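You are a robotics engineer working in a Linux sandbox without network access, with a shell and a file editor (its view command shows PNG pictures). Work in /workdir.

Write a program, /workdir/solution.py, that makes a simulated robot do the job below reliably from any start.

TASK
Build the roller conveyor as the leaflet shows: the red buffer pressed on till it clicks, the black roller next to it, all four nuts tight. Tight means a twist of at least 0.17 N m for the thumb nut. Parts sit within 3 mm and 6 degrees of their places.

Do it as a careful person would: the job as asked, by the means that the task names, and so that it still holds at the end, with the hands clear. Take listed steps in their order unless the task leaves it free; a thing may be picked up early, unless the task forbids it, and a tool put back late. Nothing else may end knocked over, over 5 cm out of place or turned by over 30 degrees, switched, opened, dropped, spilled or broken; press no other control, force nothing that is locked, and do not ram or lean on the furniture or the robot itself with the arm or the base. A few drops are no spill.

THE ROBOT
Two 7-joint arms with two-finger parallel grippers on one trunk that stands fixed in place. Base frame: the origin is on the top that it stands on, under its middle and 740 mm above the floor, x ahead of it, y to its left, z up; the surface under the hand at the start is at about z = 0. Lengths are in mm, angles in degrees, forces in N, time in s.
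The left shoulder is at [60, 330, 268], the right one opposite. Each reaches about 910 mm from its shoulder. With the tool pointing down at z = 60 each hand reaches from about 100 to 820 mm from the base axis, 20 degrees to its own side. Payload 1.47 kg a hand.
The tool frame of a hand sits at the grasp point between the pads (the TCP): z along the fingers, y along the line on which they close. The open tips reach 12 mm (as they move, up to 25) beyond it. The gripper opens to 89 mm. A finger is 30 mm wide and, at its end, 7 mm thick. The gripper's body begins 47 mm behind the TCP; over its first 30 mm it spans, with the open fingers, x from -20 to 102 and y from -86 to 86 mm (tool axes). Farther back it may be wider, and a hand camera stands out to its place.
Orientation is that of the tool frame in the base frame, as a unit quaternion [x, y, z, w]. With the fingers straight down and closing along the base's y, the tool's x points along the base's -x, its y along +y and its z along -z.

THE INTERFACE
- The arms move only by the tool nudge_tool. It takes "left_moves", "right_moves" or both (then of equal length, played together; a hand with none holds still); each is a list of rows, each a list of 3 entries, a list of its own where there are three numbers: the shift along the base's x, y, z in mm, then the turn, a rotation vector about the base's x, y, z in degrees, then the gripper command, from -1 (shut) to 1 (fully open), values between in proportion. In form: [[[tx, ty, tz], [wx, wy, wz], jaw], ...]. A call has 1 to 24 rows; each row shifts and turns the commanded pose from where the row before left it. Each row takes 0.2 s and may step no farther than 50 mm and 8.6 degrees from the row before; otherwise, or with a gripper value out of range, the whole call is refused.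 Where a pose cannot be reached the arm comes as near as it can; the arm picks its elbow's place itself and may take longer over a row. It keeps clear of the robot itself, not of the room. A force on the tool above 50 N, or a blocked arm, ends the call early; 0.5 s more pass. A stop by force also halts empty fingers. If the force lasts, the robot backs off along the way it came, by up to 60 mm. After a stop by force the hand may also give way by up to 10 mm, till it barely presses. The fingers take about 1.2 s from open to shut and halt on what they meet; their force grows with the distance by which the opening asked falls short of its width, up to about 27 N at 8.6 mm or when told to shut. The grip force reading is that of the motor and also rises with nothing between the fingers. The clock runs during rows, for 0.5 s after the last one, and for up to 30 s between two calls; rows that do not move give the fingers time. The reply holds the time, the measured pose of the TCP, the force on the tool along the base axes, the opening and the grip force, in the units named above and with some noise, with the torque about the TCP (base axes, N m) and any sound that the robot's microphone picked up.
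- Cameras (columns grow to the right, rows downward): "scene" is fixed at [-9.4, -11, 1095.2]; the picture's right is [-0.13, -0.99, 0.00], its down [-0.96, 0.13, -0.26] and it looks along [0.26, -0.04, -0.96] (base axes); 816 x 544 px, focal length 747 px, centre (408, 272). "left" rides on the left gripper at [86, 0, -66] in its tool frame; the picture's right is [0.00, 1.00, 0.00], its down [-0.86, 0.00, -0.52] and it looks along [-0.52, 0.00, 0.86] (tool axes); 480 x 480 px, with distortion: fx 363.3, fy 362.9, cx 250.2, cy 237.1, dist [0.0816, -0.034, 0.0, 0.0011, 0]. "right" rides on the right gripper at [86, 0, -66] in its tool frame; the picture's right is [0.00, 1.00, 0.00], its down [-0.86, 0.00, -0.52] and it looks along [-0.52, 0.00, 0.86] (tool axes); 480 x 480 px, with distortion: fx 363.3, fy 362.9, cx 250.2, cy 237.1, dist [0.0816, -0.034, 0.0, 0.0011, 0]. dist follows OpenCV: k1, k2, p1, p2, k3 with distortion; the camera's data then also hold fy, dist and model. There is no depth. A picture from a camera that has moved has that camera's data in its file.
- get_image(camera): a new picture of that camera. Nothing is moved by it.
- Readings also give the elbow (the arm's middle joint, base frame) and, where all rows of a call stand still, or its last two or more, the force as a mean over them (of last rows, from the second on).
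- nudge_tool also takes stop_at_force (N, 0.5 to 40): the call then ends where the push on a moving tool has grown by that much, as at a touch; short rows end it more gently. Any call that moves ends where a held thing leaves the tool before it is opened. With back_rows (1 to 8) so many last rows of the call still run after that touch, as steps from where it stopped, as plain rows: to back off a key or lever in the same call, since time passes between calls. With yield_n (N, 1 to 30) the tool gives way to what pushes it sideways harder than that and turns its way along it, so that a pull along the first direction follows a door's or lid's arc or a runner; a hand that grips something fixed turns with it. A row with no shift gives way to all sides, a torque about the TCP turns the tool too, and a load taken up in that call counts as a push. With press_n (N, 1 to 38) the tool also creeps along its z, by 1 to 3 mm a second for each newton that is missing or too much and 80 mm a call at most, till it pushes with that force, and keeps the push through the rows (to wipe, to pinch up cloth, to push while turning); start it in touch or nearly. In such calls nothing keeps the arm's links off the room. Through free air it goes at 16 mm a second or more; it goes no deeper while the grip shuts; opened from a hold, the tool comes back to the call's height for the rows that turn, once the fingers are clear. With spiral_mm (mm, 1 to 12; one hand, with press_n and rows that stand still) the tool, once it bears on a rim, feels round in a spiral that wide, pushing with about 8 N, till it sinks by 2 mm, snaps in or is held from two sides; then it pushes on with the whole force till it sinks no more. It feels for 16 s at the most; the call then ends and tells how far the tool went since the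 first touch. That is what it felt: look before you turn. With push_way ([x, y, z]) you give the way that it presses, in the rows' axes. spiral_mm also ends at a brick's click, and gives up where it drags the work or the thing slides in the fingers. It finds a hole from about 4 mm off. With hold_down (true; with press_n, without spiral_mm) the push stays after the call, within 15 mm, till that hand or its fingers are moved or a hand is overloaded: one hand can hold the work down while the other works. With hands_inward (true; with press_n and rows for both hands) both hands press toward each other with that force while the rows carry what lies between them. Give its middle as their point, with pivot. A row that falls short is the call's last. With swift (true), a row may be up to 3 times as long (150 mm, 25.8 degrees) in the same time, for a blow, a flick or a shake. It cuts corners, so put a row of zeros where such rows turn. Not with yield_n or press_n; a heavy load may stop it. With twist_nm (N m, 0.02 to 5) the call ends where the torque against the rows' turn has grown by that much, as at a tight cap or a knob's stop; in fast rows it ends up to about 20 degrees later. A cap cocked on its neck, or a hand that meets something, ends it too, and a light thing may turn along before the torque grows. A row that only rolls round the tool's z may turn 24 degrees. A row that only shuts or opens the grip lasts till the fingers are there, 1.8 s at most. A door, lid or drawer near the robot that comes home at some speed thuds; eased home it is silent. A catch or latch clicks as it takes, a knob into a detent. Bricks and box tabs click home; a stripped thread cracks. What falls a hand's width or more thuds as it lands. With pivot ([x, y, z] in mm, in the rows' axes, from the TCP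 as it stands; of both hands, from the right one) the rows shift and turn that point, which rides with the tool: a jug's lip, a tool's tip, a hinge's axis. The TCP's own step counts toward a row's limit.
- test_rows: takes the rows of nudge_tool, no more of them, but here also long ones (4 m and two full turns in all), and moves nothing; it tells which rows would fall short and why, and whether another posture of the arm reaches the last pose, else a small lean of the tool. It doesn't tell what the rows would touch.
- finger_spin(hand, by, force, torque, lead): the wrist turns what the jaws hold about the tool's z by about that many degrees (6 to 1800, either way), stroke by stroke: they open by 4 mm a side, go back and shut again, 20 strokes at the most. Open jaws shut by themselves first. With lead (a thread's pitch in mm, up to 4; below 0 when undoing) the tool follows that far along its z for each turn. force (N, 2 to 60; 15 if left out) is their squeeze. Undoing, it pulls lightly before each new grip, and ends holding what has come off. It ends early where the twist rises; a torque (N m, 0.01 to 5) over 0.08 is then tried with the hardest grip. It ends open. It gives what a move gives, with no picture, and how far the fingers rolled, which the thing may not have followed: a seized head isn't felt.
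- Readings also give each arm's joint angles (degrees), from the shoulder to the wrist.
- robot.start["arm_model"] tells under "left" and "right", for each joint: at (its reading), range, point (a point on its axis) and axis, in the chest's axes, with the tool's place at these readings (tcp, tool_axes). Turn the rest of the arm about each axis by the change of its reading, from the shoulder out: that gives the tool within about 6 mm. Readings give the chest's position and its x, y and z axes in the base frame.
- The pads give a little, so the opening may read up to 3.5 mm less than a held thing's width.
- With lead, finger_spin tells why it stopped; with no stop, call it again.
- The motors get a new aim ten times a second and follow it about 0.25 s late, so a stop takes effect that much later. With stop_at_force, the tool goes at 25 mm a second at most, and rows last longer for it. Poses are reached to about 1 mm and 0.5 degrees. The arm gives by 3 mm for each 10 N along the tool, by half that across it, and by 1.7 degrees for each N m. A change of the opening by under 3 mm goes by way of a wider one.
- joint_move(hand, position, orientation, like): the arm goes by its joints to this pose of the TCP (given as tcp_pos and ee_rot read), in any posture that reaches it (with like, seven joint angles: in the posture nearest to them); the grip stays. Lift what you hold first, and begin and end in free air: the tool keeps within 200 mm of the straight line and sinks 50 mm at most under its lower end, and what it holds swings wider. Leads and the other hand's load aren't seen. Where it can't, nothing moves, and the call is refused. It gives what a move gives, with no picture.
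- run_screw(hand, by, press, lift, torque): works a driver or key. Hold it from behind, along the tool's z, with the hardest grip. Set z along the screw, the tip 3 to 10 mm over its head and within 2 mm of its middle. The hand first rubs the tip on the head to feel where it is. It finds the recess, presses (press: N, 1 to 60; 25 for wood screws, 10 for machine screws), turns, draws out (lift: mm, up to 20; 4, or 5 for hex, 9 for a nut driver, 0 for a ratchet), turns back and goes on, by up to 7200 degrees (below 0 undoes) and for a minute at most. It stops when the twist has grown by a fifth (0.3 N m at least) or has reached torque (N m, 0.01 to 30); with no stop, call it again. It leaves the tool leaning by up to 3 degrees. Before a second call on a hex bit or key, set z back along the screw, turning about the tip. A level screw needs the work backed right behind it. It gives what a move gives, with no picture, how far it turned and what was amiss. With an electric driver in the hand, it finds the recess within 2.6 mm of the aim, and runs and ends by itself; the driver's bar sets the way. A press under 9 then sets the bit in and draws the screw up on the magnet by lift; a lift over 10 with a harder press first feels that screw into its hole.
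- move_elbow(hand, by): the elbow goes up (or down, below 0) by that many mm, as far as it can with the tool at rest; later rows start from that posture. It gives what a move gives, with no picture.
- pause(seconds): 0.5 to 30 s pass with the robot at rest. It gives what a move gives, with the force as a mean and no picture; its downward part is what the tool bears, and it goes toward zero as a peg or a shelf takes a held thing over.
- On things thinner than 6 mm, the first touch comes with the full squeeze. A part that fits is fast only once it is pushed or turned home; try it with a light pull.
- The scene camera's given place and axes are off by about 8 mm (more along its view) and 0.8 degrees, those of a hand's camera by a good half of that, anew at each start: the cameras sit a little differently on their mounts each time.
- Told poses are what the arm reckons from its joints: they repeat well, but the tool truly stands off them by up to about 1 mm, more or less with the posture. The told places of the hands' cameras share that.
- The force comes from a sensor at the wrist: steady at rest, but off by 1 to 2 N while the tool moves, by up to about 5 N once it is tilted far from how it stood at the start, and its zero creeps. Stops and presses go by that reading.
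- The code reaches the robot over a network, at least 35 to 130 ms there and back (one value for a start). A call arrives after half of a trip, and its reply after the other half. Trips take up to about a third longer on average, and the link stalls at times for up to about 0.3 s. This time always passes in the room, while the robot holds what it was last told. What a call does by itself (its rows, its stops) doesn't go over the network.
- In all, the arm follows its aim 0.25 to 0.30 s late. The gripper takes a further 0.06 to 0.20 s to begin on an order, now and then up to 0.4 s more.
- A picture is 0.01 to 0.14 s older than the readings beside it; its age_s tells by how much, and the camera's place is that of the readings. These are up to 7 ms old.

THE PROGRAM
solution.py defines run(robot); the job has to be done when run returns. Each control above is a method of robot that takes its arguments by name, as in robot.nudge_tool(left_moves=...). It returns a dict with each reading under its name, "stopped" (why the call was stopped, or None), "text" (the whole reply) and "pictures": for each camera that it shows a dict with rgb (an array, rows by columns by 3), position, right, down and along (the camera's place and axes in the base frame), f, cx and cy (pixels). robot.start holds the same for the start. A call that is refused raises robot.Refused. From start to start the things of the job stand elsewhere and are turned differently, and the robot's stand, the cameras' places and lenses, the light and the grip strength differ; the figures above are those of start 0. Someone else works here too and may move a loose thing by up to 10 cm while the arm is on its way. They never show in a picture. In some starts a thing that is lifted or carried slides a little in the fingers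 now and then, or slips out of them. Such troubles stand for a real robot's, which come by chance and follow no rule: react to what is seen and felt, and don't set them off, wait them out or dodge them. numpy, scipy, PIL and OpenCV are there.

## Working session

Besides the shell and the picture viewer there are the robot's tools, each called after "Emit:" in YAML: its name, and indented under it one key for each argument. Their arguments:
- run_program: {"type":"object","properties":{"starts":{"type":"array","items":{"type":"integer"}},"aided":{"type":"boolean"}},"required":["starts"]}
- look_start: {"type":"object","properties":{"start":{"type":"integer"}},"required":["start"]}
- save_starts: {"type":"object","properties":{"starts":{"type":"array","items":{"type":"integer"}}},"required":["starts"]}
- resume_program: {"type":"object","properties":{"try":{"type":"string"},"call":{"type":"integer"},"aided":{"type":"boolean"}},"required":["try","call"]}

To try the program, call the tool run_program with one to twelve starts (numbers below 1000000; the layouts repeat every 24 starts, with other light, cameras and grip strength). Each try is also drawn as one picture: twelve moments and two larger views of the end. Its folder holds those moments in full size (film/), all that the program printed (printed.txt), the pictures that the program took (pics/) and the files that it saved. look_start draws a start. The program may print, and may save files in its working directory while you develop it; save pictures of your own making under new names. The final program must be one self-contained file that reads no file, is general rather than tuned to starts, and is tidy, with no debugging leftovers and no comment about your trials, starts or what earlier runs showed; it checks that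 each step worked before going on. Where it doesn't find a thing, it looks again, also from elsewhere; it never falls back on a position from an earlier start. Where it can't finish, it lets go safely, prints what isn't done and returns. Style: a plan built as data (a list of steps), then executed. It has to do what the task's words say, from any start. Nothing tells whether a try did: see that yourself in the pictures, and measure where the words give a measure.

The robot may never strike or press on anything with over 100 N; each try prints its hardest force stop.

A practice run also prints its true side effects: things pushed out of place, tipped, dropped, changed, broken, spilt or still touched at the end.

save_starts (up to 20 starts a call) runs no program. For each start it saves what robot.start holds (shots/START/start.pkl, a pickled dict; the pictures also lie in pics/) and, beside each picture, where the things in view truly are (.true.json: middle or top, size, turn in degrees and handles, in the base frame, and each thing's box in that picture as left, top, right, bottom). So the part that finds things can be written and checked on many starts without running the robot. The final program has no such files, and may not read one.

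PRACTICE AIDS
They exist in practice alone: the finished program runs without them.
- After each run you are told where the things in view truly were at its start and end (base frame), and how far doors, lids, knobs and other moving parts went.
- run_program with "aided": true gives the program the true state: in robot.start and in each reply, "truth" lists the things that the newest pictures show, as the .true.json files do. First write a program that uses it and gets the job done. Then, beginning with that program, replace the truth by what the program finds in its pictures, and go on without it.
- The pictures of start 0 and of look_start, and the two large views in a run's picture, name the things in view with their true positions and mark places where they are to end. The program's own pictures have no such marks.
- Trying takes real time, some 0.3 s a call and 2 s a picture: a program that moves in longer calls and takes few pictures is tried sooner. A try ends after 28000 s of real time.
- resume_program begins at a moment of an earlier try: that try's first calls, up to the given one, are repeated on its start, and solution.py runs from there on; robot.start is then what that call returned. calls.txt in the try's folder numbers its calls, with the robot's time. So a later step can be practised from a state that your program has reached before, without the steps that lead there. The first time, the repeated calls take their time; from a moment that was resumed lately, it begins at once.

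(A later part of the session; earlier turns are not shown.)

```bash
cd /workdir; cat src/d_finding.py src/e_arm.py
```

```text
# ---------------------------------------------------------------------------------------------
# Finding things
# ---------------------------------------------------------------------------------------------

# How far a fit may shift and turn a thing that lies on a known level, and one that doesn't.
ON_A_LEVEL, ANYHOW = (8, 8, 0, 0, 0, 5), (8, 8, 8, 10, 10, 5)
WORK_AREA = ((40.0, -640.0), (600.0, 640.0))
PLAIN_SCORE, DOUBTFUL_SCORE = 0.25, 0.12  # how well close views have to match a stray part


class Sighting(NamedTuple):
    """A pose, with the shares of the outline that fits, of the surface that has its colour and that is in view."""
    pose: np.ndarray
    quality: float
    colour: float
    shown: float

    @property
    def likeness(self):
        return self.quality * self.colour

    @property
    def score(self):
        return self.likeness * self.shown


def judged(views, kind, pose, quality=1.0):
    points, normals = apply(pose, kind.surface.points), kind.surface.normals @ pose[:3, :3].T
    facing = np.array([(normals * unit(view.eye - points)).sum(1) for view in views])
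    shown = np.array([view.shows(points) for view in views]) & (facing > 0.2)
    if not shown.any():
        return Sighting(pose, 0.0, 0.0, 0.0)
    coloured = np.array([kind.coloured(view.hsv[cells]) * view.novel[cells]
                         for view in views for cells in [view.cells(points)]])
    return Sighting(pose, quality, np.average(coloured, weights=facing * shown), shown.sum() / (facing > 0.2).sum())


def refit(views, kind, guesses, spread=ON_A_LEVEL, reaches=(10, 5, 3, 2), axes=np.eye(4)):
    """The best sighting of a thing that lies near one of some guesses."""
    sightings = (judged(views, kind, *fit(views, guess, kind.outline, spread, reaches, axes)) for guess in guesses)
    return max(sightings, key=lambda sighting: sighting.likeness)


def lengthwise(pose, reach):
    """Guesses along a thing's length, where a fit is easily caught by the wrong edge."""
    count, along = min(math.ceil(reach / 2.5), 3), pose[:3, 0 if abs(pose[2, 0]) < 0.7 else 2]
    return [shifted(pose, shift * along) for shift in np.linspace(-reach, reach, 2 * count + 1)]


def likely_spots(view, kind, rest, floor, area):
    """Where in an area of a level floor a view has edges that run as the thing's do, with its colour between them."""
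    top_edges = apply(rest.pose, kind.outline(apply(inverse(rest.pose), (0, 0, FAR))).points)
    size, height = np.linalg.norm(top_edges[:, :2], axis=1).max(), np.median(top_edges[:, 2])
    top = TopView(view, floor + height, np.clip(size / 25, 1.2, 3.5), np.add(area, [[-size], [size]]))
    eye = np.array((0, 0, FAR)) if area is WORK_AREA else view.eye - (*np.mean(area, 0), floor)

    def flattened(points):
        return (eye + (points - eye) * (eye[2] - height) / (eye[2] - points[:, 2:]))[:, :2]

    directions = [cv2.GaussianBlur(image, (0, 0), 0.7) for image in top.edge_directions()]
    colour = kind.coloured(hsv(top.rgb)) * top.novel * top.shown
    best, best_yaw = np.zeros_like(colour), np.zeros_like(colour)
    for yaw in np.linspace(0, rest.span, math.ceil(math.radians(rest.span) * size / top.step / 2) + 1):
        pose = level(0, 0, 0, yaw) @ rest.pose
        own_eye = apply(inverse(pose), eye)
        edges = moved(pose, kind.outline(own_eye))
        points = flattened(edges.points)
        along = unit(flattened(edges.points + edges.along) - points)
        body = apply(pose, kind.surface.points[kind.surface.normals @ unit(own_eye) > 0.4])
        agreement = (top.gather(directions[0], points, along[:, 1] ** 2 - along[:, 0] ** 2)
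                     + top.gather(directions[1], points, -2 * along[:, 0] * along[:, 1]))
        response = agreement * top.gather(colour, flattened(body[np.abs(body[:, 2] - height) < 35]))
        best_yaw[response > best] = yaw
        best = np.maximum(best, response)
    spots = ((top.corner + top.step * np.array(cell), best_yaw[cell]) for cell in top.peaks(best, 0.03, 9))
    return [level(*place, floor, yaw) @ rest.pose for place, yaw in spots
            if (area[0] <= place).all() and (place <= area[1]).all()]


def towards_eye(view, pose, rise):
    ray = view.eye - pose[:3, 3]
    return shifted(pose, ray * rise / ray[2])


def propped(views, view, kind, rest, spot):
    """Of the heights and slopes at which a spot looks much the same in one view, the one that suits all views best."""
    across = (spot @ inverse(rest.pose))[:3, 1]
    poses = (nudged(towards_eye(view, spot, height - spot[2, 3]), (0, 0, 0), slope * across)
             for height, slope in product(range(8, 95, 5), (0, -8, 8, -16, 16, -28, 28)))
    return max((judged(views, kind, pose) for pose in poses if Thing(kind, pose).points[:, 2].min() > -3),
               key=lambda sighting: sighting.score).pose


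@dataclass(eq=False)
class Thing:
    kind: Kind
    pose: np.ndarray
    stray: bool = False

    @property
    def points(self):
        return apply(self.pose, self.kind.surface.points)

    @property
    def quarters(self):
        """By how many quarter turns it lies over: the number of its rest."""
        return int(np.argmax([rest.pose[2, :3] @ self.pose[2, :3] for rest in self.kind.rests]))

    def alike(self):
        """The poses in which it looks the same."""
        rest = self.kind.rests[self.quarters]
        return [self.pose @ inverse(rest.pose) @ level(0, 0, 0, turn) @ rest.pose
                for turn in np.arange(0, 360, rest.span or 15)]

    def gap_to(self, other):
        return KDTree(self.points[:, :2]).query(other.points[:, :2])[0].min()

    def covers(self, other):
        """Whether some of it lies above another thing, so that that one can't be lifted."""
        underside, points = self.points[self.kind.surface.normals @ self.pose[2, :3] < -0.5], other.points
        gaps, nearest = KDTree(points[:, :2]).query(underside[:, :2], distance_upper_bound=2.5)
        over = np.isfinite(gaps)
        return bool((underside[over, 2] > points[nearest[over], 2] + 4).any())


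class Bench:
    """What is known of the table: the fixed things, among them the parts already built in, and the loose ones."""

    def __init__(self):
        self.fixed, self.loose = [Thing(FEET, np.eye(4))], []
        self.lost = []  # parts that have fallen, or weren't where they seemed to be

    def others(self, *without):
        return [thing for thing in self.fixed + self.loose if thing not in without]

    def all_of(self, kind):
        return [thing for thing in self.others() if thing.kind is kind]

    def missing(self, kind):
        return KIT.get(kind, 1) - len(self.all_of(kind))

    def obstacles(self, *without):
        return np.vstack([thing.points for thing in self.others(*without)])

    def floor_under(self, pose):
        """The plate or the holder that lies under a pose, if any."""
        for kind, (half_length, half_width, _) in FLOORS.items():
            for thing in self.all_of(kind):
                x, y, _ = apply(inverse(thing.pose), pose[:3, 3])
                if abs(x) < half_length and abs(y) < half_width:
                    return thing
        return None

    def contents(self, holder):
        return [thing for thing in self.loose if thing is not holder and self.floor_under(thing.pose) is holder]

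    def on_plate(self):
        """The loose parts that reach over the base plate."""
        to_plate, half = inverse(self.all_of(PLATE)[0].pose), np.array(FLOORS[PLATE][:2]) - 3
        return [thing for thing in self.loose
                if thing.stray and (np.abs(apply(to_plate, thing.points)[:, :2]) < half).all(1).any()]

    def hindrance(self, thing, *without):
        """What to take away to get at a part: a loose one that lies on it or at it, else the conveyor's top layer."""
        parts = [part for part in self.loose if part.kind in FITTINGS and part not in (thing, *without)]
        layers = ([part for part in self.fixed if part.kind in layer] for layer in LAYERS)
        top_layer = next(filter(None, layers), [])
        for candidates in ([part for part in parts if part.covers(thing)],
                           top_layer if any(part.covers(thing) for part in self.fixed) else [],
                           [part for part in parts if part.gap_to(thing) < 15],
                           top_layer if self.all_of(PLATE)[0].gap_to(thing) < 40 else []):
            if candidates:
                return min(candidates, key=thing.gap_to)
        return None

    def discounted(self, views, *without):
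        for view in views:
            view.discount(self.others(*without))
        return views

    def heights(self):
        """The heights at which to look for stray parts."""
        guided = any(thing.kind is GUIDE for thing in self.fixed)
        return (0, HEAP, DECK, GUIDE_TOP) if guided else (0, HEAP, DECK)

    def spots(self, view, kind, rest, height, area=WORK_AREA):
        """The likely spots for a thing, the best first. At height 0 it lies on whatever floor there is."""
        for spot in likely_spots(view, kind, rest, height, area):
            floor = self.floor_under(spot)
            if floor and not height:
                yield towards_eye(view, spot, FLOORS[floor.kind][2])
            elif height < DECK or floor and floor.kind is PLATE:
                yield spot

    def sightings(self, views, kind, rests, heights, least):
        """What each view by itself shows of a kind of thing, the best first, for as long as some are missing."""
        found = [(refit([view], kind, lengthwise(spot, kind.slack)), view)
                 for view, rest, height in product(self.discounted(views), rests, heights)
                 for spot in islice(self.spots(view, kind, rest, height), 5)]
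        for sighting, view in sorted(found, key=lambda pair: -pair[0].score):
            if sighting.score < least or not self.missing(kind):
                return
            if judged(self.discounted([view]), kind, sighting.pose, sighting.quality).score > least:
                yield sighting.pose

    def seek(self, views, kind):
        """Notes as many upright things of a kind as are missing, and what lies in their pockets."""
        if self.missing(kind):
            for pose in self.sightings(views, kind, kind.rests[:1], (0,), 0.15):
                (self.loose if kind in KIT else self.fixed).append(Thing(kind, pose))
        if kind in POCKETS and not self.missing(kind):
            holder, views = self.all_of(kind)[0], self.discounted(views)
            for pocket in POCKETS[kind]:
                self.look_into(views, {part: holder.pose @ pose for part, pose in pocket.items()})

    def look_into(self, views, pocket):
        """Notes which part lies in a pocket, by its colour."""
        seen = [(judged([view], kind, pose), kind) for view in views for kind, pose in pocket.items()]
        sighting, kind = max(seen, key=lambda pair: pair[0].score)
        settled = any(math.dist(thing.pose[:3, 3], sighting.pose[:3, 3]) < 9
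                      for thing in self.loose + self.lost if thing.kind in pocket)
        if sighting.score > 0.45 and self.missing(kind) and not settled:
            self.loose.append(Thing(kind, sighting.pose))

    def traces(self, views, kind):
        """Places to look at more closely for as long as parts of a kind are missing, the likeliest first."""
        wanted, tried = self.missing(kind), []
        for pose in self.sightings(views, kind, kind.rests, self.heights(), 0.08) if wanted else ():
            if len(tried) <= wanted + 1 and all(distance(pose, other) > 25 for other in tried):
                tried.append(pose)
                yield pose

    def identify(self, views, kind, trace):
        """The score and the pose of the best match for a part near a trace in close views, however it lies."""
        options, area = [], trace[:2, 3] + [[-45], [45]]
        for view, rest, height in product(self.discounted(views), kind.rests, self.heights()):
            for spot, turn in product(islice(self.spots(view, kind, rest, height, area), 1 if height else 2),
                                      range(0, int(rest.span) or 1, 180)):
                spot = nudged(spot, (0, 0, 0), (0, 0, turn))
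                tries = [(spot, ANYHOW), (propped(views, view, kind, rest, spot), ANYHOW), (spot, ON_A_LEVEL)]
                for guess, spread in tries[:2] if height else tries:
                    sighting = refit(views, kind, lengthwise(guess, kind.slack), spread)
                    oddness = (spread is ANYHOW) + (rest is not kind.rests[0])
                    if Thing(kind, sighting.pose).points[:, 2].min() > -3:
                        options.append((sighting.likeness * sighting.shown ** 0.5 * 0.85 ** oddness, sighting.pose))
        return max(options, key=lambda option: option[0], default=(0, trace))

    def accept_likeliest(self, doubtful):
        """Takes doubtful matches for the parts that are still missing, least those where the fingers found none."""
        def weight(score, thing):
            return score * 0.7 ** sum(distance(thing.pose, other.pose) < 15 for other in self.lost)

        for score, thing in sorted(doubtful, key=lambda match: -weight(*match)):
            known = any(distance(thing.pose, other.pose) < 15 for other in self.all_of(thing.kind))
            if score > DOUBTFUL_SCORE and self.missing(thing.kind) and not known:
                self.loose.append(thing)


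# ---------------------------------------------------------------------------------------------
# An arm
# ---------------------------------------------------------------------------------------------

TRAVEL_HEIGHT, LOOK_DISTANCE = 150.0, 50.0
LEAST_RADIUS, MOST_RADIUS = 178.0, 680.0  # the ring round its foot in which an arm reaches down to the table
WRIST_LENGTH, WRIST_OFFSET = 247.0, 76.0  # how far the wrist's joint lies behind the TCP, and beside the tool's axis
HEADING_SPAN = 135.0  # how far the wrist turns either way from its middle heading
PARKED_JOINTS = (45.0, -80.0, -45.0, 133.0, -50.0, 113.0, -25.0)


class Trouble(Exception):
    """A step did not go as it should."""


def cleared(tool):
    """A tool pose brought to the height for travelling: back along its axis, or straight up if that is flat."""
    rise = max(TRAVEL_HEIGHT - tool[2, 3], 0)
    return backed(tool, rise / -tool[2, 2]) if tool[2, 2] < -0.7 else raised(tool, rise)


class Arm:
    """One arm with its gripper and camera. It keeps track of the pose that it was last told."""

    def __init__(self, robot, side, sounds):
        self.robot, self.side, self.sounds = robot, side, sounds
        self.outward = 1 if side == "left" else -1
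        self.foot, self.other_foot = (level(60, y * self.outward, 0) for y in (330, -330))
        self.middle_heading = 150.0 * self.outward
        self.parking = tool_pose((250, 560 * self.outward, 280), self.middle_heading)
        self.mount, self.plate = CAMERA_ON_TOOL, None
        self.read(robot.start)
        self.aim, self.gap = self.pose, FULL_OPENING

    def listen(self, reply):
        self.sounds += re.findall(r"snap|click|pop", str(reply.get("heard", "")))

    def read(self, reply):
        self.pose = frame(reply[f"{self.side}_tcp_pos"])
        self.pose[:3, :3] = Rotation.from_quat(reply[f"{self.side}_ee_rot"]).as_matrix()
        self.opening = reply[f"{self.side}_opening"]
        self.joints = np.array(reply[f"{self.side}_joint angles"])
        self.stopped = "out of reach" if "out of reach" in reply["text"] else reply.get("stopped")
        self.listen(reply)

    def heading(self, pose):
        """A tool pose's yaw, counted so that the wrist can turn straight from one to another."""
        return self.middle_heading + wrapped(yaw_of(pose) - self.middle_heading)

    def row(self, shift=(0, 0, 0), turn=(0, 0, 0)):
        return [[float(v) for v in shift], [float(v) for v in turn], 2 * self.gap / FULL_OPENING - 1]

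    def rows_between(self, start, end, step, turn_step):
        yaws = self.heading(start), self.heading(end)
        tilts = [frame(turn=(0, 0, -yaw)) @ shifted(pose, -pose[:3, 3]) for yaw, pose in zip(yaws, (start, end))]
        shift, turn, tilt = end[:3, 3] - start[:3, 3], yaws[1] - yaws[0], turn_between(*tilts)
        count = math.ceil(max(np.linalg.norm(shift) / step, (abs(turn) + np.linalg.norm(tilt)) / turn_step, 1))
        poses = [level(*(start[:3, 3] + part * shift), yaws[0] + part * turn) @ frame(turn=part * tilt) @ tilts[0]
                 for part in np.linspace(0, 1, count + 1)]
        return [self.row(shift / count, turn_between(a, b)) for a, b in zip(poses, poses[1:])]

    def rows(self, poses, step, turn_step):
        return [row for a, b in zip([self.aim, *poses], poses) for row in self.rows_between(a, b, step, turn_step)]

    def play(self, rows, **options):
        """Plays rows and tells whether they ran to their end."""
        for first in range(0, len(rows), 24):
            self.read(self.robot.nudge_tool(**{f"{self.side}_moves": rows[first:first + 24]}, **options))
            if self.stopped:
                self.aim = self.pose
                return False
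        return True

    def attempt(self, *poses, step=45.0, turn_step=8.4, rest=0, **options):
        """Moves through poses, rests for so many rows, and tells whether nothing stopped it."""
        rows = self.rows(poses, step, turn_step) + [self.row()] * rest
        self.aim = poses[-1]
        if not self.play(rows, **options):
            return False
        drift = self.pose[:3, 3] - self.aim[:3, 3]
        self.aim = nudged(self.aim, 0.3 * drift, 0.3 * turn_between(self.aim, self.pose))
        return True

    def move(self, *poses, **options):
        if not self.attempt(*poses, **options):
            raise Trouble(f"the {self.side} arm was stopped ({self.stopped})")

    def way_to(self, goal):
        """The poses that lead up, over everything on the table, and down to a goal."""
        up, over = (cleared(tool) for tool in (self.aim, goal))
        return [pose for pose, end in ((up, self.aim), (over, goal)) if pose[2, 3] > end[2, 3] + 1] + [goal]

    def travel(self, goal, step=45.0):
        self.move(*self.way_to(goal), step=step, rest=3)

    def may_reach(self, pose):
        """Whether a pose is worth testing: in the arm's ring, not far on the other side, the wrist clear of things."""
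        wrist = backed(pose, WRIST_LENGTH)
        outwards = unit((pose - self.foot)[:2, 3]) @ pose[:2, 2]
        return (LEAST_RADIUS <= distance(wrist, self.foot) <= MOST_RADIUS and distance(pose, self.foot) > 110
                and pose[1, 3] * self.outward > -200 and wrist[2, 3] - WRIST_OFFSET * max(outwards, 0) > 90
                and distance(wrist, self.other_foot) > 220 and np.linalg.norm(wrist[:2, 3]) > 130
                and abs(self.heading(pose) - self.middle_heading) <= HEADING_SPAN)

    def reaches(self, goal, *onward):
        """Whether the arm can travel to a goal, go on through more poses and get up again."""
        poses = self.way_to(goal) + list(onward)
        rows = self.rows(poses + [cleared(poses[-1])], 1000, 60)
        return "fall short" not in self.robot.test_rows(**{f"{self.side}_moves": rows})["text"]

    def grip(self, gap):
        self.gap = gap
        self.play([self.row()])

    def holds(self, width):
        return abs(self.opening - width) < 3.5

    def release(self, gap):
        self.grip(gap)
        self.move(backed(self.aim, LOOK_DISTANCE), step=20, rest=2)

    def settle(self, goal, shift=0.35, turn=0.15):
        """Comes closer to a pose than one move does. The joints stick, so each try takes a run-up."""
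        for _ in range(5):
            self.move(nudged(goal, (0, 0, 4), (0, 0, 1.5)), goal, rest=2)
            if distance(goal, self.pose) < shift and abs(turn_between(self.pose, goal)[2]) < turn:
                return

    def look(self):
        reply = self.robot.get_image(camera=self.side)
        self.listen(reply)
        return View(reply["pictures"][self.side], self.pose[:3, 3], self.opening, self.mount)

    def look_from(self, pose):
        self.travel(pose)
        return self.look()

    def rise(self, height):
        """Goes up to a height, and if the robot itself is in the way, out to its own side as well."""
        for aside in (0, 60, 120):
            if self.pose[2, 3] < height - 20:
                self.attempt(shifted(at_height(cleared(self.aim), height), (aside, aside * self.outward, 0)), rest=1)
        if self.pose[2, 3] < height - 20:
            raise Trouble(f"the {self.side} arm doesn't get up ({self.stopped})")

    def park(self):
        """Goes aside. Joints that have wound up, or that keep it from getting there, are set back high in the air."""
        if distance(self.aim, self.parking) < 20:
            return
        self.rise(TRAVEL_HEIGHT)
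        arrived = self.attempt(*self.way_to(self.parking), rest=3)
        if arrived and np.abs(self.joints - PARKED_JOINTS)[:3].max() < 80:
            return
        self.rise(self.parking[2, 3])
        self.read(self.robot.joint_move(hand=self.side, position=self.parking[:3, 3].tolist(), like=list(PARKED_JOINTS),
                                        orientation=Rotation.from_matrix(self.parking[:3, :3]).as_quat().tolist()))
        self.aim = self.pose

    def screw_down(self, turn, pitch, torque):
        """Turns a nut stroke by stroke, brings the open hand round again, and tells whether the torque was reached."""
        yaw, wrist = yaw_of(self.pose), self.joints[-1]
        self.read(self.robot.finger_spin(hand=self.side, by=turn, lead=pitch, torque=torque))
        tight = "torque asked for" in str(self.stopped)
        back = (wrist - self.joints[-1]) * self.outward
        back += wrapped(yaw - yaw_of(self.pose) - back)
        count = int(abs(back) / 23) + 1
        self.play([self.row(turn=(0, 0, back / count))] * count + [self.row()] * 2)
        self.aim = self.pose
        return tight


def calibrated(views, plate):
    """The camera's place on the tool and the plate's pose that explain several views of the plate."""
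    def applied(values):
        for view in views:
            view.remount(CAMERA_ON_TOOL @ frame(values[:3], values[3:6]))
        return plate @ level(*values[6:8], 0, values[8])

    def misses(values):
        return misses_of(matches, applied(values))

    values = np.zeros(9)
    for reach in (20, 12, 8, 4, 3, 2):
        pose = applied(values)
        matches = [match_edges(view, pose, PLATE.outline, reach) for view in views]
        if None in matches:
            raise Trouble("the base plate is out of sight")
        values = solve(misses, values, (5, 5, 5, 0.6, 0.6, 0.6, 20, 20, 10), max(reach / 4, 0.4))
    if np.mean(np.abs(misses(values)) < 1.5) < 0.8:
        raise Trouble("the views of the base plate don't agree")
    return CAMERA_ON_TOOL @ frame(values[:3], values[3:6]), applied(values)
```

```bash
cd /workdir; cat src/f_grasps.py src/h_plan.py
```

```text
# ---------------------------------------------------------------------------------------------
# Ways to take hold of things
# ---------------------------------------------------------------------------------------------

TIP_MARGIN = 1.5  # how far the fingers stay above the floor
ROLLS, LEANS, DEPTHS = (0, -10, 10, -20, 20), (0, -15, 15, 30), (7, 4, 1.5, -1)


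class Grasp(NamedTuple):
    """The tool's pose in a thing's frame, the width held, the opening to come with, and how unwelcome it is.

    With a roll, the hand comes in turned about the thing's length, and the thing follows as it is gripped.
    """
    tool: np.ndarray
    width: float
    gap: float
    cost: float = 0.0
    roll: np.ndarray = np.eye(4)

    def on(self, pose):
        return pose @ self.roll @ self.tool

    def squared(self, held):
        """A thing's pose in the tool's frame, once the pads have centred it and turned it parallel to themselves."""
        result = inverse(self.tool)
        result[[0, 2], 3] = held[[0, 2], 3]
        return result


def bar_grasps(heights, offsets):
    """Grasps from the middle towards the camera's side, so that the camera sees most of the bar."""
    return [Grasp(tool_pose((-offset, 0, height), 0), 16, 23, abs(offset - offsets[0]) / 15 + (height - heights[0]) / 3)
            for height, offset in product(heights, offsets)]


# The grasps for upright things. The board is held across two of its pegs, the cradle by a side.
GRASPS = {
    SLEEVE: [Grasp(tool_pose((0, 0, 21), 0), 18, 28)],
    BUFFER: [Grasp(tool_pose((0, 0, 17), 0), 22, 32)],
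    NUT: [Grasp(tool_pose((0, 0, 19.5), 0), 23.5, 34)],
    RAIL: bar_grasps((18, 22), (40, 25, 55)),
    GUIDE: bar_grasps((23.5,), (40, 20, 60, 80)),
    ROLLER: [Grasp(tool_pose((0, 0, 17), 0), 19, 27)],
    BRAKE: [Grasp(tool_pose((0, 0, 17), 0), 19, 27)],
    BOARD: [Grasp(tool_pose((x, PEG_PITCH / 2, BOARD_TOP + 24), yaw), PEG_PITCH + 5, 70, abs(x) / 50)
            for x, yaw in product((-PEG_PITCH, 0, PEG_PITCH), (0, 180))],
    CRADLE: [Grasp(tool_pose((x, CRADLE_SIDES[1], 34.5), yaw), 12, 24, abs(x) / 25)
             for x, yaw in product(range(-105, 106, 21), (0, 180))],
}


def half_size(kind, quarters):
    return np.abs(apply(kind.rests[quarters].pose, kind.surface.points)).max(0)[:2]


def sides_of(kind, quarters):
    """Pairs of sides to close on: heading, width, offsets along them, depths of the tips under the middle, rolls."""
    length, width = 2 * half_size(kind, quarters)
    if kind in BARS:
        return [(0, width, range(-100, 101, 20), DEPTHS, ROLLS)]
    if kind in ROLLERS:
        return [(0, width, range(-36, 37, 12), DEPTHS, ROLLS), (90, ROLLER_BODY, (-8, 0, 8), (-4,), (0,))]
    if quarters % 2:
        return [(0, width, np.linspace(-length, length, 5) / 2, DEPTHS, ROLLS), (90, length, (-8, 0, 8), DEPTHS, ROLLS)]
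    return [(0, width, (-8, 0, 8), DEPTHS[:3], ROLLS)]


def makeshift_grasps(kind, quarters):
    """Grasps that are only good for carrying a part elsewhere: off its middle, shallow, or leaning out of the way."""
    rest, grasps = kind.rests[quarters].pose, []
    for heading, width, offsets, depths, rolls in sides_of(kind, quarters):
        to_part = inverse(rest) @ level(0, 0, rest[2, 3], heading)
        for offset, depth, roll, yaw, lean in product(offsets, depths, rolls, (0, 180), LEANS):
            tool = backed(to_part @ tool_pose((offset, 0, 0), yaw, lean), tip_reach(width) - depth)
            cost = 2.5 * abs(offset) / max(offsets) + abs(lean) / 20 + abs(roll) / 10 - depth / 3
            grasps.append(Grasp(tool, width, width + 7 + abs(roll) / 5, cost, frame(turn=roll * to_part[:3, 0])))
            if not roll:
                grasps.append(Grasp(tool, width, width + 3.6, cost + 4))
    return grasps


def tipping_grasp(kind, quarters):
    """A grasp from which the hand can lean over by a quarter turn, and set a round part down in its previous rest."""
    width = 2 * half_size(kind, quarters)[1]
    grasp = inverse(kind.rests[quarters].pose) @ tool_pose((0, 0, 0), 180, -20)
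    for rest in (kind.rests[quarters].pose, kind.rests[quarters - 1].pose):
        grasp = inverse(rest) @ raised(rest @ grasp, TIP_MARGIN - lowest(rest @ grasp, width))
    return Grasp(grasp, width, width + 10)


def passing_grasp(kind, quarters, end):
    """A grasp towards one end (1 or -1) of a bar, which leaves room for the other hand."""
    width = 2 * half_size(kind, quarters)[1]
    tool = tool_pose((60 * end, 0, TIP_REACH + 3), 90 - 90 * end)
    return Grasp(inverse(kind.rests[quarters].pose) @ tool, width, width + 9)


def righting_grasps(kind, quarters):
    if kind in BARS:
        return [passing_grasp(kind, quarters, end) for end in (1, -1)]
    return [tipping_grasp(kind, quarters)]


def room_for(tool, openings, obstacles):
    """How much room the hand has at a pose; none if it is too near the table."""
    if lowest(tool, min(openings)) < TIP_MARGIN - 0.5:
        return 0.0
    return min(clearance(tool, opening, obstacles) for opening in openings)


@dataclass
class Load:
    """A part in the fingers, with its pose in the tool's frame and the rest that it was taken from."""
    kind: Kind
    held: np.ndarray
    width: float
    quarters: int


def in_hand(view, load):
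    """Where a held part is now. A picture tells depth poorly, so it has moved down or tilted only if that shows."""
    def after(slips):
        guesses = [view.tool @ frame(slip) @ load.held for slip in slips]
        return refit([view], load.kind, guesses, (5, 0.3, 5, 0, 8, 0.1), (18, 12, 7, 3, 2), view.tool)

    steady = refit([view], load.kind, [view.tool @ load.held], (2, 0.3, 0, 0, 0.3, 0.1), (7, 3, 2), view.tool)
    slid = after(product((0, -5, 5), (0,), (0, 5)))
    if max(steady.likeness, slid.likeness) < 0.25 and load.kind in BARS:
        slid = after(product(range(-96, 97, 12), (0,), (0,)))
    change = inverse(view.tool) @ slid.pose - load.held
    has_slid = abs(change[2, 3]) > 2 or abs(change[0, 3]) > 2 or np.abs(change[:3, :3]).max() > 0.03
    return slid if has_slid and slid.likeness > steady.likeness + 0.05 else steady


class Fitting(NamedTuple):
    """How a part goes in: how far it slides after it first meets its place, and the opening to let go with."""
    depth: float
    release: float


FITTINGS = {SLEEVE: Fitting(78, 28), RAIL: Fitting(48, 24), ROLLER: Fitting(9, 23.5), BRAKE: Fitting(9, 23.5),
            BUFFER: Fitting(12, 32), GUIDE: Fitting(26, 23), NUT: Fitting(6, 32)}
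# Where a part is offered in turn if it doesn't go in: shifts along the tool's x and y, and a turn.
OFFERS = ((0, 0, 0), (0, 0, 0), (0.9, 0, 0), (-0.9, 0, 0), (0, 0.8, 0), (0, -0.8, 0), (0, 0, 0.4), (0, 0, -0.4),
          (1.8, 0, 0), (-1.8, 0, 0), (1, 1, 0), (-1, -1, 0), (1, -1, 0), (-1, 1, 0))


# ---------------------------------------------------------------------------------------------
# The plan. Places are in the base plate's frame, whose x runs along its arrow.
# ---------------------------------------------------------------------------------------------

class Step(NamedTuple):
    """A skill with its arguments. With a test, the step is open for as long as that fails; else till it has run."""
    name: str
    skill: Callable
    arguments: tuple = ()
    test: Callable = None


def installing(kind, places):
    return [Step(f"{kind.name} {number} of {len(places)} in its place", Builder.install, (kind, place),
                 test=Builder.installed) for number, place in enumerate(places, 1)]


SIDES = (46.0, -46.0)
BUILDING = [
    Step("find the base plate", Builder.find_plate),
    Step("calibrate the left camera", Builder.calibrate, ("left",)),
    Step("calibrate the right camera", Builder.calibrate, ("right",)),
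    Step("find the parts", Builder.survey),
    *installing(SLEEVE, [level(*stud, 23) for stud in STUDS]),
    *installing(RAIL, [level(0, y, 49) for y in SIDES]),
    *installing(ROLLER, [level(x, 0, 54, 90) for x in NOTCHES[:-1]]),
    *installing(BRAKE, [level(NOTCHES[-1], 0, 54, 90)]),
    *installing(BUFFER, [level(*POST, 66)]),
    Step("red buffer pressed till it clicks", Builder.press_home),
    *installing(GUIDE, [level(0, y, 67) for y in SIDES]),
    *installing(NUT, [level(*stud, 88) for stud in STUDS]),
    *(Step(f"thumb nut {number} tight", Builder.tighten, (level(*stud, 82),)) for number, stud in enumerate(STUDS, 1)),
]
TIDYING = [
    Step("hand empty", Builder.clear_hand),
    Step("peg board back in its place", Builder.put_back, (BOARD,)),
    Step("roller cradle back in its place", Builder.put_back, (CRADLE,)),
    Step("hands clear", Builder.retire),
]
ATTEMPTS = 15


def carry_out(builder, steps):
    """Works at the first open step, with a clear hand and a new look round after each trouble. Gives those left."""
    attempts, finished, troubled = Counter(), set(), False

    def is_done(step):
        return step.name in finished and (not step.test or step.test(builder, *step.arguments))

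    while (left := list(dropwhile(is_done, steps))) and attempts[left[0].name] < ATTEMPTS:
        step = left[0]
        attempts[step.name] += 1
        try:
            if troubled:
                builder.recover()
            step.skill(builder, *step.arguments)
            finished.add(step.name)
            troubled = False
        except Exception as trouble:  # whatever it was, the hand mustn't be left holding a part
            print(f"{step.name}: {trouble}")
            troubled = True
    return [step for step in left if not is_done(step)]


def run(robot):
    builder = Builder(robot)
    undone = carry_out(builder, BUILDING)
    for step in TIDYING:
        undone += carry_out(builder, [step])
    print("Not done: " + "; ".join(step.name for step in undone) if undone else "The conveyor is built.")
```

```bash
cd /workdir; sed -n 1,260p src/g_builder.py
```

```text
# ---------------------------------------------------------------------------------------------
# The work
# ---------------------------------------------------------------------------------------------

# Points (x, y, height) to look down from: over the whole table, closer, and round the edges.
WIDE_STATIONS = ((275, 240, 420), (330, 30, 420), (275, -240, 420))
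CLOSE_STATIONS = tuple((310, y, 300) for y in (450, 280, 100, -100, -280, -450))
OUTER_STATIONS = ((440, 500, 330), (230, 540, 330), (280, 45, 270), (400, 45, 270), (230, -540, 330), (440, -500, 330))
# Poses for calibrating a camera: ahead of and beside the plate's middle, and the heading.
CALIBRATION = ((40, 85, 20), (40, -75, 20), (0, -25, 90), (0, 115, 90), (-10, 0, 180), (0, -95, 265))
SPARE_PLACES = tuple(product(range(150, 521, 20), range(-480, 481, 20)))
MEETING_POINT = (370.0, 0.0, 200.0)
TIGHT, FIRM = 0.2, 0.3  # N m: what a nut has to take, and the last twist, unless the fingers slip before it
THREAD_PITCH = 1.0


class Builder:
    """The skills that the plan's steps call on."""

    def __init__(self, robot):
        self.robot, self.sounds = robot, []
        self.left, self.right = Arm(robot, "left", self.sounds), Arm(robot, "right", self.sounds)
        self.arm, self.load = self.left, None
        self.bench = Bench()
        self.failed = []  # tool poses at which the fingers got no hold
        self.slid = {BOARD: np.zeros(3), CRADLE: np.zeros(3)}

    def other_arm(self):
        return self.right if self.arm is self.left else self.left

    def use(self, arm):
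        self.arm = arm
        self.other_arm().park()
        return arm

    def arms_for(self, pose):
        """Both arms, the nearer one first."""
        return (self.left, self.right) if pose[1, 3] > 20 else (self.right, self.left)

    # Looking

    def look_round(self, stations):
        """Views straight down from those stations that an arm can get to."""
        views = []
        for x, y, height in stations[::self.arm.outward]:
            arm = self.use(self.arm if y * self.arm.outward > -120 else self.other_arm())
            arm.gap = FULL_OPENING
            tools = (overhead(x, y, height, yaw * arm.outward) for yaw in (180, 90, 270))
            views += [arm.look_from(tool) for tool in islice(filter(arm.reaches, tools), 1)]
        return views

    def look_closely(self, kind, pose):
        """Three views of a place, from different sides."""
        arm = self.use(self.arms_for(pose)[0])
        arm.gap = FULL_OPENING
        height = max(pose[2, 3] + (190 if kind in BARS else 110), TRAVEL_HEIGHT)

        def standpoint(yaw):
            tool = level(*pose[:2, 3], 0, yaw * arm.outward) @ tool_pose((-0.2 * height, 0, height), 0)
            away = (tool - arm.foot)[:3, 3] * (1, 1, 0)
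            tool = shifted(tool, unit(away) * max(LEAST_RADIUS + 25 - np.linalg.norm(away), 0))
            return shifted(tool, (min(460 - tool[0, 3], 0), 0, 0))

        standpoints = filter(arm.reaches, map(standpoint, (50, 150, 250, 200, 100)))
        return [arm.look_from(tool) for tool in islice(standpoints, 3)]

    def find_plate(self):
        for stations in (WIDE_STATIONS[1:2], WIDE_STATIONS, CLOSE_STATIONS):
            self.bench.seek(self.look_round(stations), PLATE)
            if not self.bench.missing(PLATE):
                return
        raise Trouble("the base plate isn't to be seen")

    def calibrate(self, side):
        arm = self.use(getattr(self, side))
        plate = self.bench.all_of(PLATE)[0]
        x, y, _ = plate.pose[:3, 3]
        views = [arm.look_from(tool_pose((x + ahead, y + beside * arm.outward, 160), yaw * arm.outward))
                 for ahead, beside, yaw in CALIBRATION]
        arm.mount, arm.plate = calibrated(views, plate.pose)
        plate.pose = arm.plate

    def survey(self):
        """Finds all loose things anew. What isn't in its pocket, or may have fallen over, gets a closer look."""
        bench, doubtful = self.bench, []
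        bench.loose = []
        for stations in (WIDE_STATIONS, CLOSE_STATIONS, OUTER_STATIONS):
            views = self.look_round(stations)
            for kind in (LEAFLET, *POCKETS, *BARS):
                if kind not in BARS or all(thing.kind is not kind for thing in bench.lost):
                    bench.seek(views, kind)
            for kind in FITTINGS:
                doubtful += self.follow_traces(views, kind)
            if not any(bench.missing(kind) for kind in KIT):
                return
        bench.accept_likeliest(doubtful)

    def follow_traces(self, views, kind):
        """Notes each stray part that close views show plainly. Gives the doubtful ones, with their scores."""
        bench, doubtful = self.bench, []
        for trace in bench.traces(views, kind):
            close_views = self.look_closely(kind, trace)
            while bench.missing(kind):
                score, pose = bench.identify(close_views, kind, trace)
                if score < PLAIN_SCORE:
                    doubtful.append((score, Thing(kind, pose, stray=True)))
                    break
                bench.loose.append(Thing(kind, pose, stray=True))
        return doubtful

    # Taking hold and setting down

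    def has_failed(self, tool):
        return any(distance(tool, failed) < 7 and np.linalg.norm(turn_between(tool, failed)) < 25
                   for failed in self.failed)

    def grasp_options(self, arm, things, grasps, carry):
        """The grasps that have room, each with its thing and the pose to take that in, the best first."""
        options = []
        for thing in things:
            if any(other.covers(thing) for other in self.bench.others(thing)) and thing.kind in FITTINGS:
                continue
            obstacles = self.bench.obstacles(thing)
            for pose, grasp in product(thing.alike(), grasps):
                tool = grasp.on(pose)
                if arm.may_reach(tool) and arm.may_reach(shifted(tool, carry)) and not self.has_failed(tool):
                    room = room_for(tool, (grasp.gap, grasp.width), obstacles)
                    strain = abs(arm.heading(tool) - 110 * arm.outward) / 100
                    if room > 0.5:
                        options.append((grasp.cost + strain + 2 * max(3.5 - room, 0), thing, pose, grasp))
        return [option[1:] for option in sorted(options, key=lambda option: option[0])]

    def choose_grasp(self, things, grasps, carry=(0, 0, 0)):
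        """Chooses an arm, a thing and a grasp with which the thing can then be carried so far."""
        for arm in self.arms_for(things[0].pose):
            for thing, pose, grasp in self.grasp_options(arm, things, grasps, carry)[:12]:
                tool = grasp.on(pose)
                if self.use(arm).reaches(backed(tool, LOOK_DISTANCE), tool, shifted(tool, carry)):
                    thing.pose = pose
                    return thing, grasp
        return None

    def take_hold(self, thing, grasp):
        arm, bench = self.arm, self.bench
        arm.gap = grasp.gap
        view = arm.look_from(backed(grasp.on(thing.pose), LOOK_DISTANCE))
        views = bench.discounted([view], thing) if thing.stray else [view]
        sighting = refit(views, thing.kind, lengthwise(thing.pose, 7.5))
        bench.lost.append(Thing(thing.kind, thing.pose))
        self.failed.append(grasp.on(thing.pose))
        if sighting.likeness < (0.06 if thing.stray else 0.12) or distance(sighting.pose, thing.pose) > 9:
            raise Trouble(f"the {thing.kind.name} isn't where it was")
        thing.pose = sighting.pose
        goal = grasp.on(thing.pose)
        if not arm.attempt(backed(goal, 30), goal, step=5, rest=1, stop_at_force=5):
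            if math.dist(arm.pose[:3, 3], goal[:3, 3]) > 3:
                raise Trouble(f"something keeps the fingers from the {thing.kind.name}")
            arm.move(raised(arm.aim, TIP_MARGIN), rest=1)
        arm.grip(0)
        if not arm.holds(grasp.width):
            raise Trouble(f"the fingers missed the {thing.kind.name}")
        self.failed.pop()

    def pick_up(self, thing, grasp):
        arm = self.arm
        self.take_hold(thing, grasp)
        start, lift = arm.aim, max(STUD_TOP + 25 - thing.points[:, 2].min(), 20) if thing.stray else 20
        self.load = Load(thing.kind, grasp.squared(inverse(arm.pose) @ thing.pose), grasp.width, thing.quarters)
        self.bench.loose.remove(thing)
        if not arm.attempt(raised(start, lift), step=5, stop_at_force=10):
            self.check_grip()
            self.failed.append(start)
            arm.attempt(start, step=5, stop_at_force=15)
            self.let_go(grasp.gap)
            raise Trouble(f"the {thing.kind.name} is caught on something")

    def let_go(self, gap):
        self.load = None
        self.arm.release(gap)

    def spare_places(self, quarters):
        """Places on the table for the held part, with room to let go of it and to take it again, the nearest first."""
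        arm, load, kind = self.arm, self.load, self.load.kind
        obstacles = self.bench.obstacles()
        others = KDTree(obstacles[:, :2])
        next_grasps = righting_grasps(kind, quarters) if quarters else GRASPS[kind][:1]
        rest = kind.rests[quarters].pose
        places = [level(x, y, 0, yaw) @ rest for x, y in SPARE_PLACES if others.query((x, y))[0] > 35
                  for yaw in range(0, 360, 30)]

        def effort(place):
            cramped = max(LEAST_RADIUS + 60 - distance(place, arm.foot), 0)
            strain = abs(arm.heading(place @ inverse(load.held)) - 110 * arm.outward)
            return distance(place, arm.aim) + 4 * cramped + strain

        for place in sorted(places, key=effort):
            tool, thing = place @ inverse(load.held), Thing(kind, place)
            way = (raised(tool, 40), tool, backed(tool, LOOK_DISTANCE))
            again = (grasp.on(pose) for pose, grasp in product(thing.alike(), next_grasps))
            if (all(map(arm.may_reach, way)) and others.query(thing.points[::5, :2])[0].min() > 25
                    and thing.points[:, 0].min() > 100
                    and all(clearance(pose, load.width + 10, obstacles) > 10 for pose in way)
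                    and any(arm.may_reach(pose) and clearance(pose, load.width + 10, obstacles) > 6 for pose in again)):
                yield place

    def set_down(self, quarters):
        """Lays the held part on the table, in one of its rests."""
        arm, load = self.arm, self.load
        for place in islice(self.spare_places(quarters), 30):
            goal = place @ inverse(load.held)
            if arm.reaches(goal, backed(goal, LOOK_DISTANCE)):
                arm.travel(raised(goal, 30), step=30)
                arm.attempt(raised(goal, -0.5), step=3, rest=1, stop_at_force=3)
                self.check_grip()
                self.let_go(load.width + 10)
                self.bench.loose.append(Thing(load.kind, place, stray=True))
                return
        raise Trouble(f"there is no room to set the {load.kind.name} down")

    def check_grip(self):
        if not self.arm.holds(self.load.width):
            raise Trouble(f"the {self.load.kind.name} has slipped from the fingers")

    # Getting a part to where it can be taken properly

    def make_ready(self, thing):
        """Draws a part's holder out from the arm's foot, or turns the part towards upright, or lays it in the open."""
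        kind, quarters = thing.kind, thing.quarters
        holder, arm = self.bench.floor_under(thing.pose), self.arms_for(thing.pose)[0]
        if holder and holder.kind in POCKETS and distance(thing.pose, arm.foot) < LEAST_RADIUS + 12:
            self.slide(holder, self.way_out(holder, thing, arm))
        elif choice := quarters and self.choose_grasp([thing], righting_grasps(kind, quarters)):
            self.pick_up(*choice)
            if kind in BARS:
                self.pass_over()
            self.set_down(quarters - 1)
        else:
            self.lay_aside(thing)

    def lay_aside(self, thing, *waiting):
        """Lays a part in the open, and before it whatever keeps the fingers from it, even if that is built in."""
        bench = self.bench
        while not (choice := self.choose_grasp([thing], makeshift_grasps(thing.kind, thing.quarters))):
            hindrance = bench.hindrance(thing, *waiting)
            if not hindrance:
                self.failed.clear()
                raise Trouble(f"the fingers can't get at the {thing.kind.name}")
            self.lay_aside(hindrance, thing, *waiting)
        if thing in bench.fixed:
            bench.fixed.remove(thing)
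            bench.loose.append(thing)
        thing.stray = True
        self.pick_up(*choice)
        self.set_down(self.load.quarters)

    def pass_over(self):
        """Passes the held bar to the other hand, which takes it from a side that is a quarter turn on."""
        giver, taker, load = self.arm, self.other_arm(), self.load
        end = np.sign(inverse(load.held)[0, 3])
        meeting = level(*MEETING_POINT, 90 * end * giver.outward) @ frame(turn=(90 * load.quarters - 45, 0, 0))
```

```bash
cd /workdir; sed -n 261,500p src/g_builder.py
```

```text
        giver.travel(meeting @ inverse(load.held), step=30)
        grasp = passing_grasp(load.kind, load.quarters - 1, -end)
        goal = grasp.on(giver.pose @ load.held)
        taker.gap = grasp.gap + 10
        taker.travel(backed(goal, LOOK_DISTANCE))
        if taker.attempt(goal, step=5, rest=1, stop_at_force=5):
            taker.grip(0)
        if taker.holds(grasp.width):
            self.arm, self.load = taker, Load(load.kind, inverse(grasp.tool), grasp.width, load.quarters - 1)
        self.other_arm().release(40)
        self.other_arm().park()
        if self.arm is giver:
            raise Trouble(f"the other hand missed the {load.kind.name}")

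    # Holders

    def way_out(self, holder, part, arm):
        """The shortest free shift of a holder that brings its contents, or at least one part, within an arm's reach."""
        contents = self.bench.contents(holder)
        outline = holder.points[::3, :2]
        others = [(KDTree(thing.points[:, :2]), thing.kind in BARS) for thing in self.bench.fixed + self.bench.loose
                  if thing not in (holder, *contents)]
        for wanted, room_for_bars in ((contents, 28), (contents, 6), ([part], 6)):
            limits = [(tree, min(room_for_bars if is_bar else 6, tree.query(outline)[0].min() - 0.5))
                      for tree, is_bar in others]
            for length, angle in product(range(20, 170, 10), sorted(range(-90, 91, 10), key=abs)):
                shift = apply(level(0, 0, 0, angle), (length, 0, 0))
                swept = np.vstack([outline + share * shift[:2] for share in (0.25, 0.5, 0.75, 1)])
                if (all(distance(shifted(thing.pose, shift), arm.foot) > LEAST_RADIUS + 15 for thing in wanted)
                        and all(tree.query(swept, distance_upper_bound=30)[0].min() > room for tree, room in limits)):
                    return shift
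        raise Trouble(f"there is no room to draw the {holder.kind.name} out")

    def slide(self, holder, shift):
        choice = self.choose_grasp([holder], GRASPS[holder.kind], shift)
        if not choice:
            raise Trouble(f"the {holder.kind.name} offers no hold")
        arm, contents = self.arm, self.bench.contents(holder)
        self.take_hold(*choice)
        start, goal = arm.pose, shifted(arm.aim, shift)
        for _ in range(2):
            if arm.attempt(goal, step=4, rest=2, stop_at_force=25):
                break
        gone = (arm.pose - start)[:3, 3] * (1, 1, 0)
        self.slid[holder.kind] += gone
        self.let_go(choice[1].gap)

        before, expected = holder.pose, shifted(holder.pose, gone)
        sighting = refit(self.look_round([(max(expected[0, 3], 290), expected[1, 3], 350)]), holder.kind,
                         lengthwise(expected, 5))
        if sighting.likeness < 0.2 or np.linalg.norm(shift - gone) > 8:
            raise Trouble(f"the {holder.kind.name} didn't slide as it should")
        for thing in (holder, *contents):
            thing.pose = sighting.pose @ inverse(before) @ thing.pose

    def put_back(self, kind):
        if np.linalg.norm(self.slid[kind]) > 15:
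            if self.bench.missing(kind):
                raise Trouble(f"the {kind.name} isn't to be seen")
            self.slide(self.bench.all_of(kind)[0], -self.slid[kind])

    # Putting in

    def best_turn(self, place):
        """A place, turned so that the hand has the most room there and little to turn."""
        arm, load = self.arm, self.load
        obstacles = self.bench.obstacles()

        def cost(turned):
            tool = turned @ inverse(load.held)
            room = clearance(tool, FITTINGS[load.kind].release, obstacles)
            return 100 * (not arm.may_reach(tool)) + abs(arm.heading(tool) - arm.heading(arm.aim)) / 90 - min(room, 3)

        return min(Thing(load.kind, place).alike(), key=cost)

    def check_load(self):
        """Looks how the part sits in the fingers. It won't do if it has tilted, or a bar is held near its holes."""
        load, view = self.load, self.arm.look()
        sighting = in_hand(view, load)
        held = inverse(view.tool) @ sighting.pose
        if sighting.likeness > 0.15:
            load.held = held
        if sighting.likeness <= 0.15 or held[2, 2] > -0.98 or abs(held[0, 3]) > 95:
            raise Trouble(f"the {load.kind.name} sits askew in the fingers")

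    def lower(self, goal, depth):
        """Lowers the held part from just above where it meets its place, and tells whether it went home."""
        arm = self.arm

        def down_to(height, step, force):
            return (arm.holds(self.load.width)
                    and arm.attempt(at_height(arm.aim, goal[2, 3] + height), step=step, stop_at_force=force))

        if down_to(max(depth - 6, -1), 1.5, 3) and depth > 15:
            down_to(4, 5, 6)
        for _ in range(3):
            height = arm.pose[2, 3] - goal[2, 3]
            if height > depth - 2.5 or (height < 1.5 and (arm.stopped or height < -3)):
                break
            down_to(min(height, 0) - 2, 2, 5)
        snapped = self.load.kind is BUFFER and self.has_clicked()
        return arm.holds(self.load.width) and (snapped or arm.pose[2, 3] - goal[2, 3] < min(depth / 3, 3.5))

    def insert(self, place):
        """Offers the held part to its place till it goes in (True) or slips from the fingers (False)."""
        arm, load, depth = self.arm, self.load, FITTINGS[self.load.kind].depth
        try:
            arm.travel(raised(place @ inverse(load.held), depth + 14), step=30)
            for along, across, turn in OFFERS:
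                self.check_grip()
                self.check_load()
                goal = place @ inverse(load.held)
                goal = nudged(goal, apply(level(0, 0, 0, yaw_of(goal)), (along, across, 0)), (0, 0, turn))
                arm.settle(raised(goal, depth + 3), turn=0.15 if load.kind.rests[0].span else 2)
                if self.lower(goal, depth):
                    return True
                arm.move(at_height(arm.aim, goal[2, 3] + depth + 8), step=5, rest=2)
        except Trouble:
            if arm.holds(load.width):
                raise
            return False
        raise Trouble(f"the {load.kind.name} doesn't go into its place")

    def sits_in(self, view, kind, place):
        sighting = refit([view], kind, lengthwise(place, 2.5))
        turn = np.linalg.norm(turn_between(place, sighting.pose)) if kind.rests[0].span else 0
        return sighting.likeness > 0.2 and distance(sighting.pose, place) < 2.2 and turn < 3

    def fetch(self, kind):
        """Picks up a part of a kind, a stray one first, and tells so. If it can't yet, it does what comes first."""
        parts = [thing for thing in self.bench.loose if thing.kind is kind]
        parts = ([part for part in parts if part.stray] + self.bench.on_plate())[-1:] or parts
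        if not parts:
            raise Trouble(f"no {kind.name} is to be seen")
        choice = parts[0].kind is kind and not parts[0].quarters and self.choose_grasp(parts, GRASPS[kind])
        if choice:
            self.pick_up(*choice)
        else:
            self.make_ready(parts[0])
        return bool(choice)

    def installed(self, kind, place_on_plate):
        """The part that has been built in at a place, if any."""
        place = self.left.plate @ place_on_plate
        return next((part for part in self.bench.fixed if part.kind is kind and distance(part.pose, place) < 9), None)

    def install(self, kind, place_on_plate):
        if not self.fetch(kind):
            return
        arm, load = self.arm, self.load
        place = self.best_turn(arm.plate @ place_on_plate)
        went_home = self.insert(place)
        if went_home:
            self.let_go(FITTINGS[kind].release)
        else:
            self.clear_hand()
            arm.travel(backed(place @ inverse(load.held), LOOK_DISTANCE + FITTINGS[kind].depth))
        view = arm.look()
        if not (self.sits_in(view, kind, place) or went_home and judged([view], kind, place).colour > 0.3):
            self.bench.lost.append(Thing(kind, place))
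            raise Trouble(f"the {kind.name} isn't in its place" if went_home else f"the {kind.name} has fallen")
        self.bench.fixed.append(Thing(kind, place))
        self.bench.lost.clear()
        self.failed.clear()

    def has_clicked(self):
        return self.sounds[-1:] in (["snap"], ["click"])

    def press_home(self):
        """Presses on the buffer with shut fingers, unless it has clicked already."""
        for force in (20, 35):
            if not self.has_clicked():
                arm, top = self.arm, self.bench.all_of(BUFFER)[0].pose[:3, 3] + (0, 0, 16 + TIP_REACH)
                above = tool_pose(top + (0, 0, 20), 110 * arm.outward)
                arm.travel(above)
                arm.grip(0)
                arm.attempt(raised(above, -22), step=2, stop_at_force=4)
                arm.play([arm.row()] * 10, press_n=force)
                arm.aim = arm.pose
                arm.move(above, step=10)
        if not self.has_clicked():
            raise Trouble("the buffer hasn't clicked")

    def tighten(self, seat_on_plate):
        """Runs a nut down, with the hand centred anew every two turns, till it is tight, and gives it a last twist."""
        arm, nut = self.use(self.left), self.installed(NUT, seat_on_plate)
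        seat = arm.plate @ seat_on_plate
        goal = tool_pose(seat[:3, 3] + (0, 0, 22), arm.middle_heading)
        arm.gap = 32
        arm.travel(raised(goal, 30))
        arm.move(raised(goal, 3), step=5, rest=1, stop_at_force=5)
        arm.grip(0)
        if not arm.holds(GRASPS[NUT][0].width):
            self.bench.fixed.remove(nut)
            raise Trouble("the nut has left its stud")
        arm.grip(32)
        for height in (3, 1, 0, 0, 0):
            arm.move(raised(goal, height), step=5, rest=1, stop_at_force=5)
            if arm.screw_down(720, THREAD_PITCH, TIGHT):
                break
        else:
            raise Trouble("the nut doesn't get tight")
        arm.move(goal, step=5, rest=1, stop_at_force=5)
        arm.grip(0)
        arm.attempt(goal @ frame(turn=(0, 0, 60)), turn_step=3, twist_nm=FIRM)
        self.let_go(32)
        if not self.sits_in(arm.look(), NUT, seat):
            raise Trouble("the nut is tight but not down on the bar")
        nut.pose = seat

    # Getting clear

    def clear_hand(self):
        """Sets down whatever the hand holds, and lifts the hand clear."""
        arm, load = self.arm, self.load
        if load and arm.opening > 0.6 * load.width:
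            load.width = arm.opening
            self.set_down(load.quarters)
        elif arm.aim[2, 3] < TRAVEL_HEIGHT - 10:
            self.let_go(min(max(arm.opening + 6, 24), FULL_OPENING))
        if load:
            self.bench.lost.append(Thing(load.kind, arm.pose))
        self.load = None

    def recover(self):
        self.clear_hand()
        self.arm.park()
        if self.right.plate is not None:
            self.survey()

    def retire(self):
        for arm in (self.arm, self.other_arm()):
            arm.park()
```

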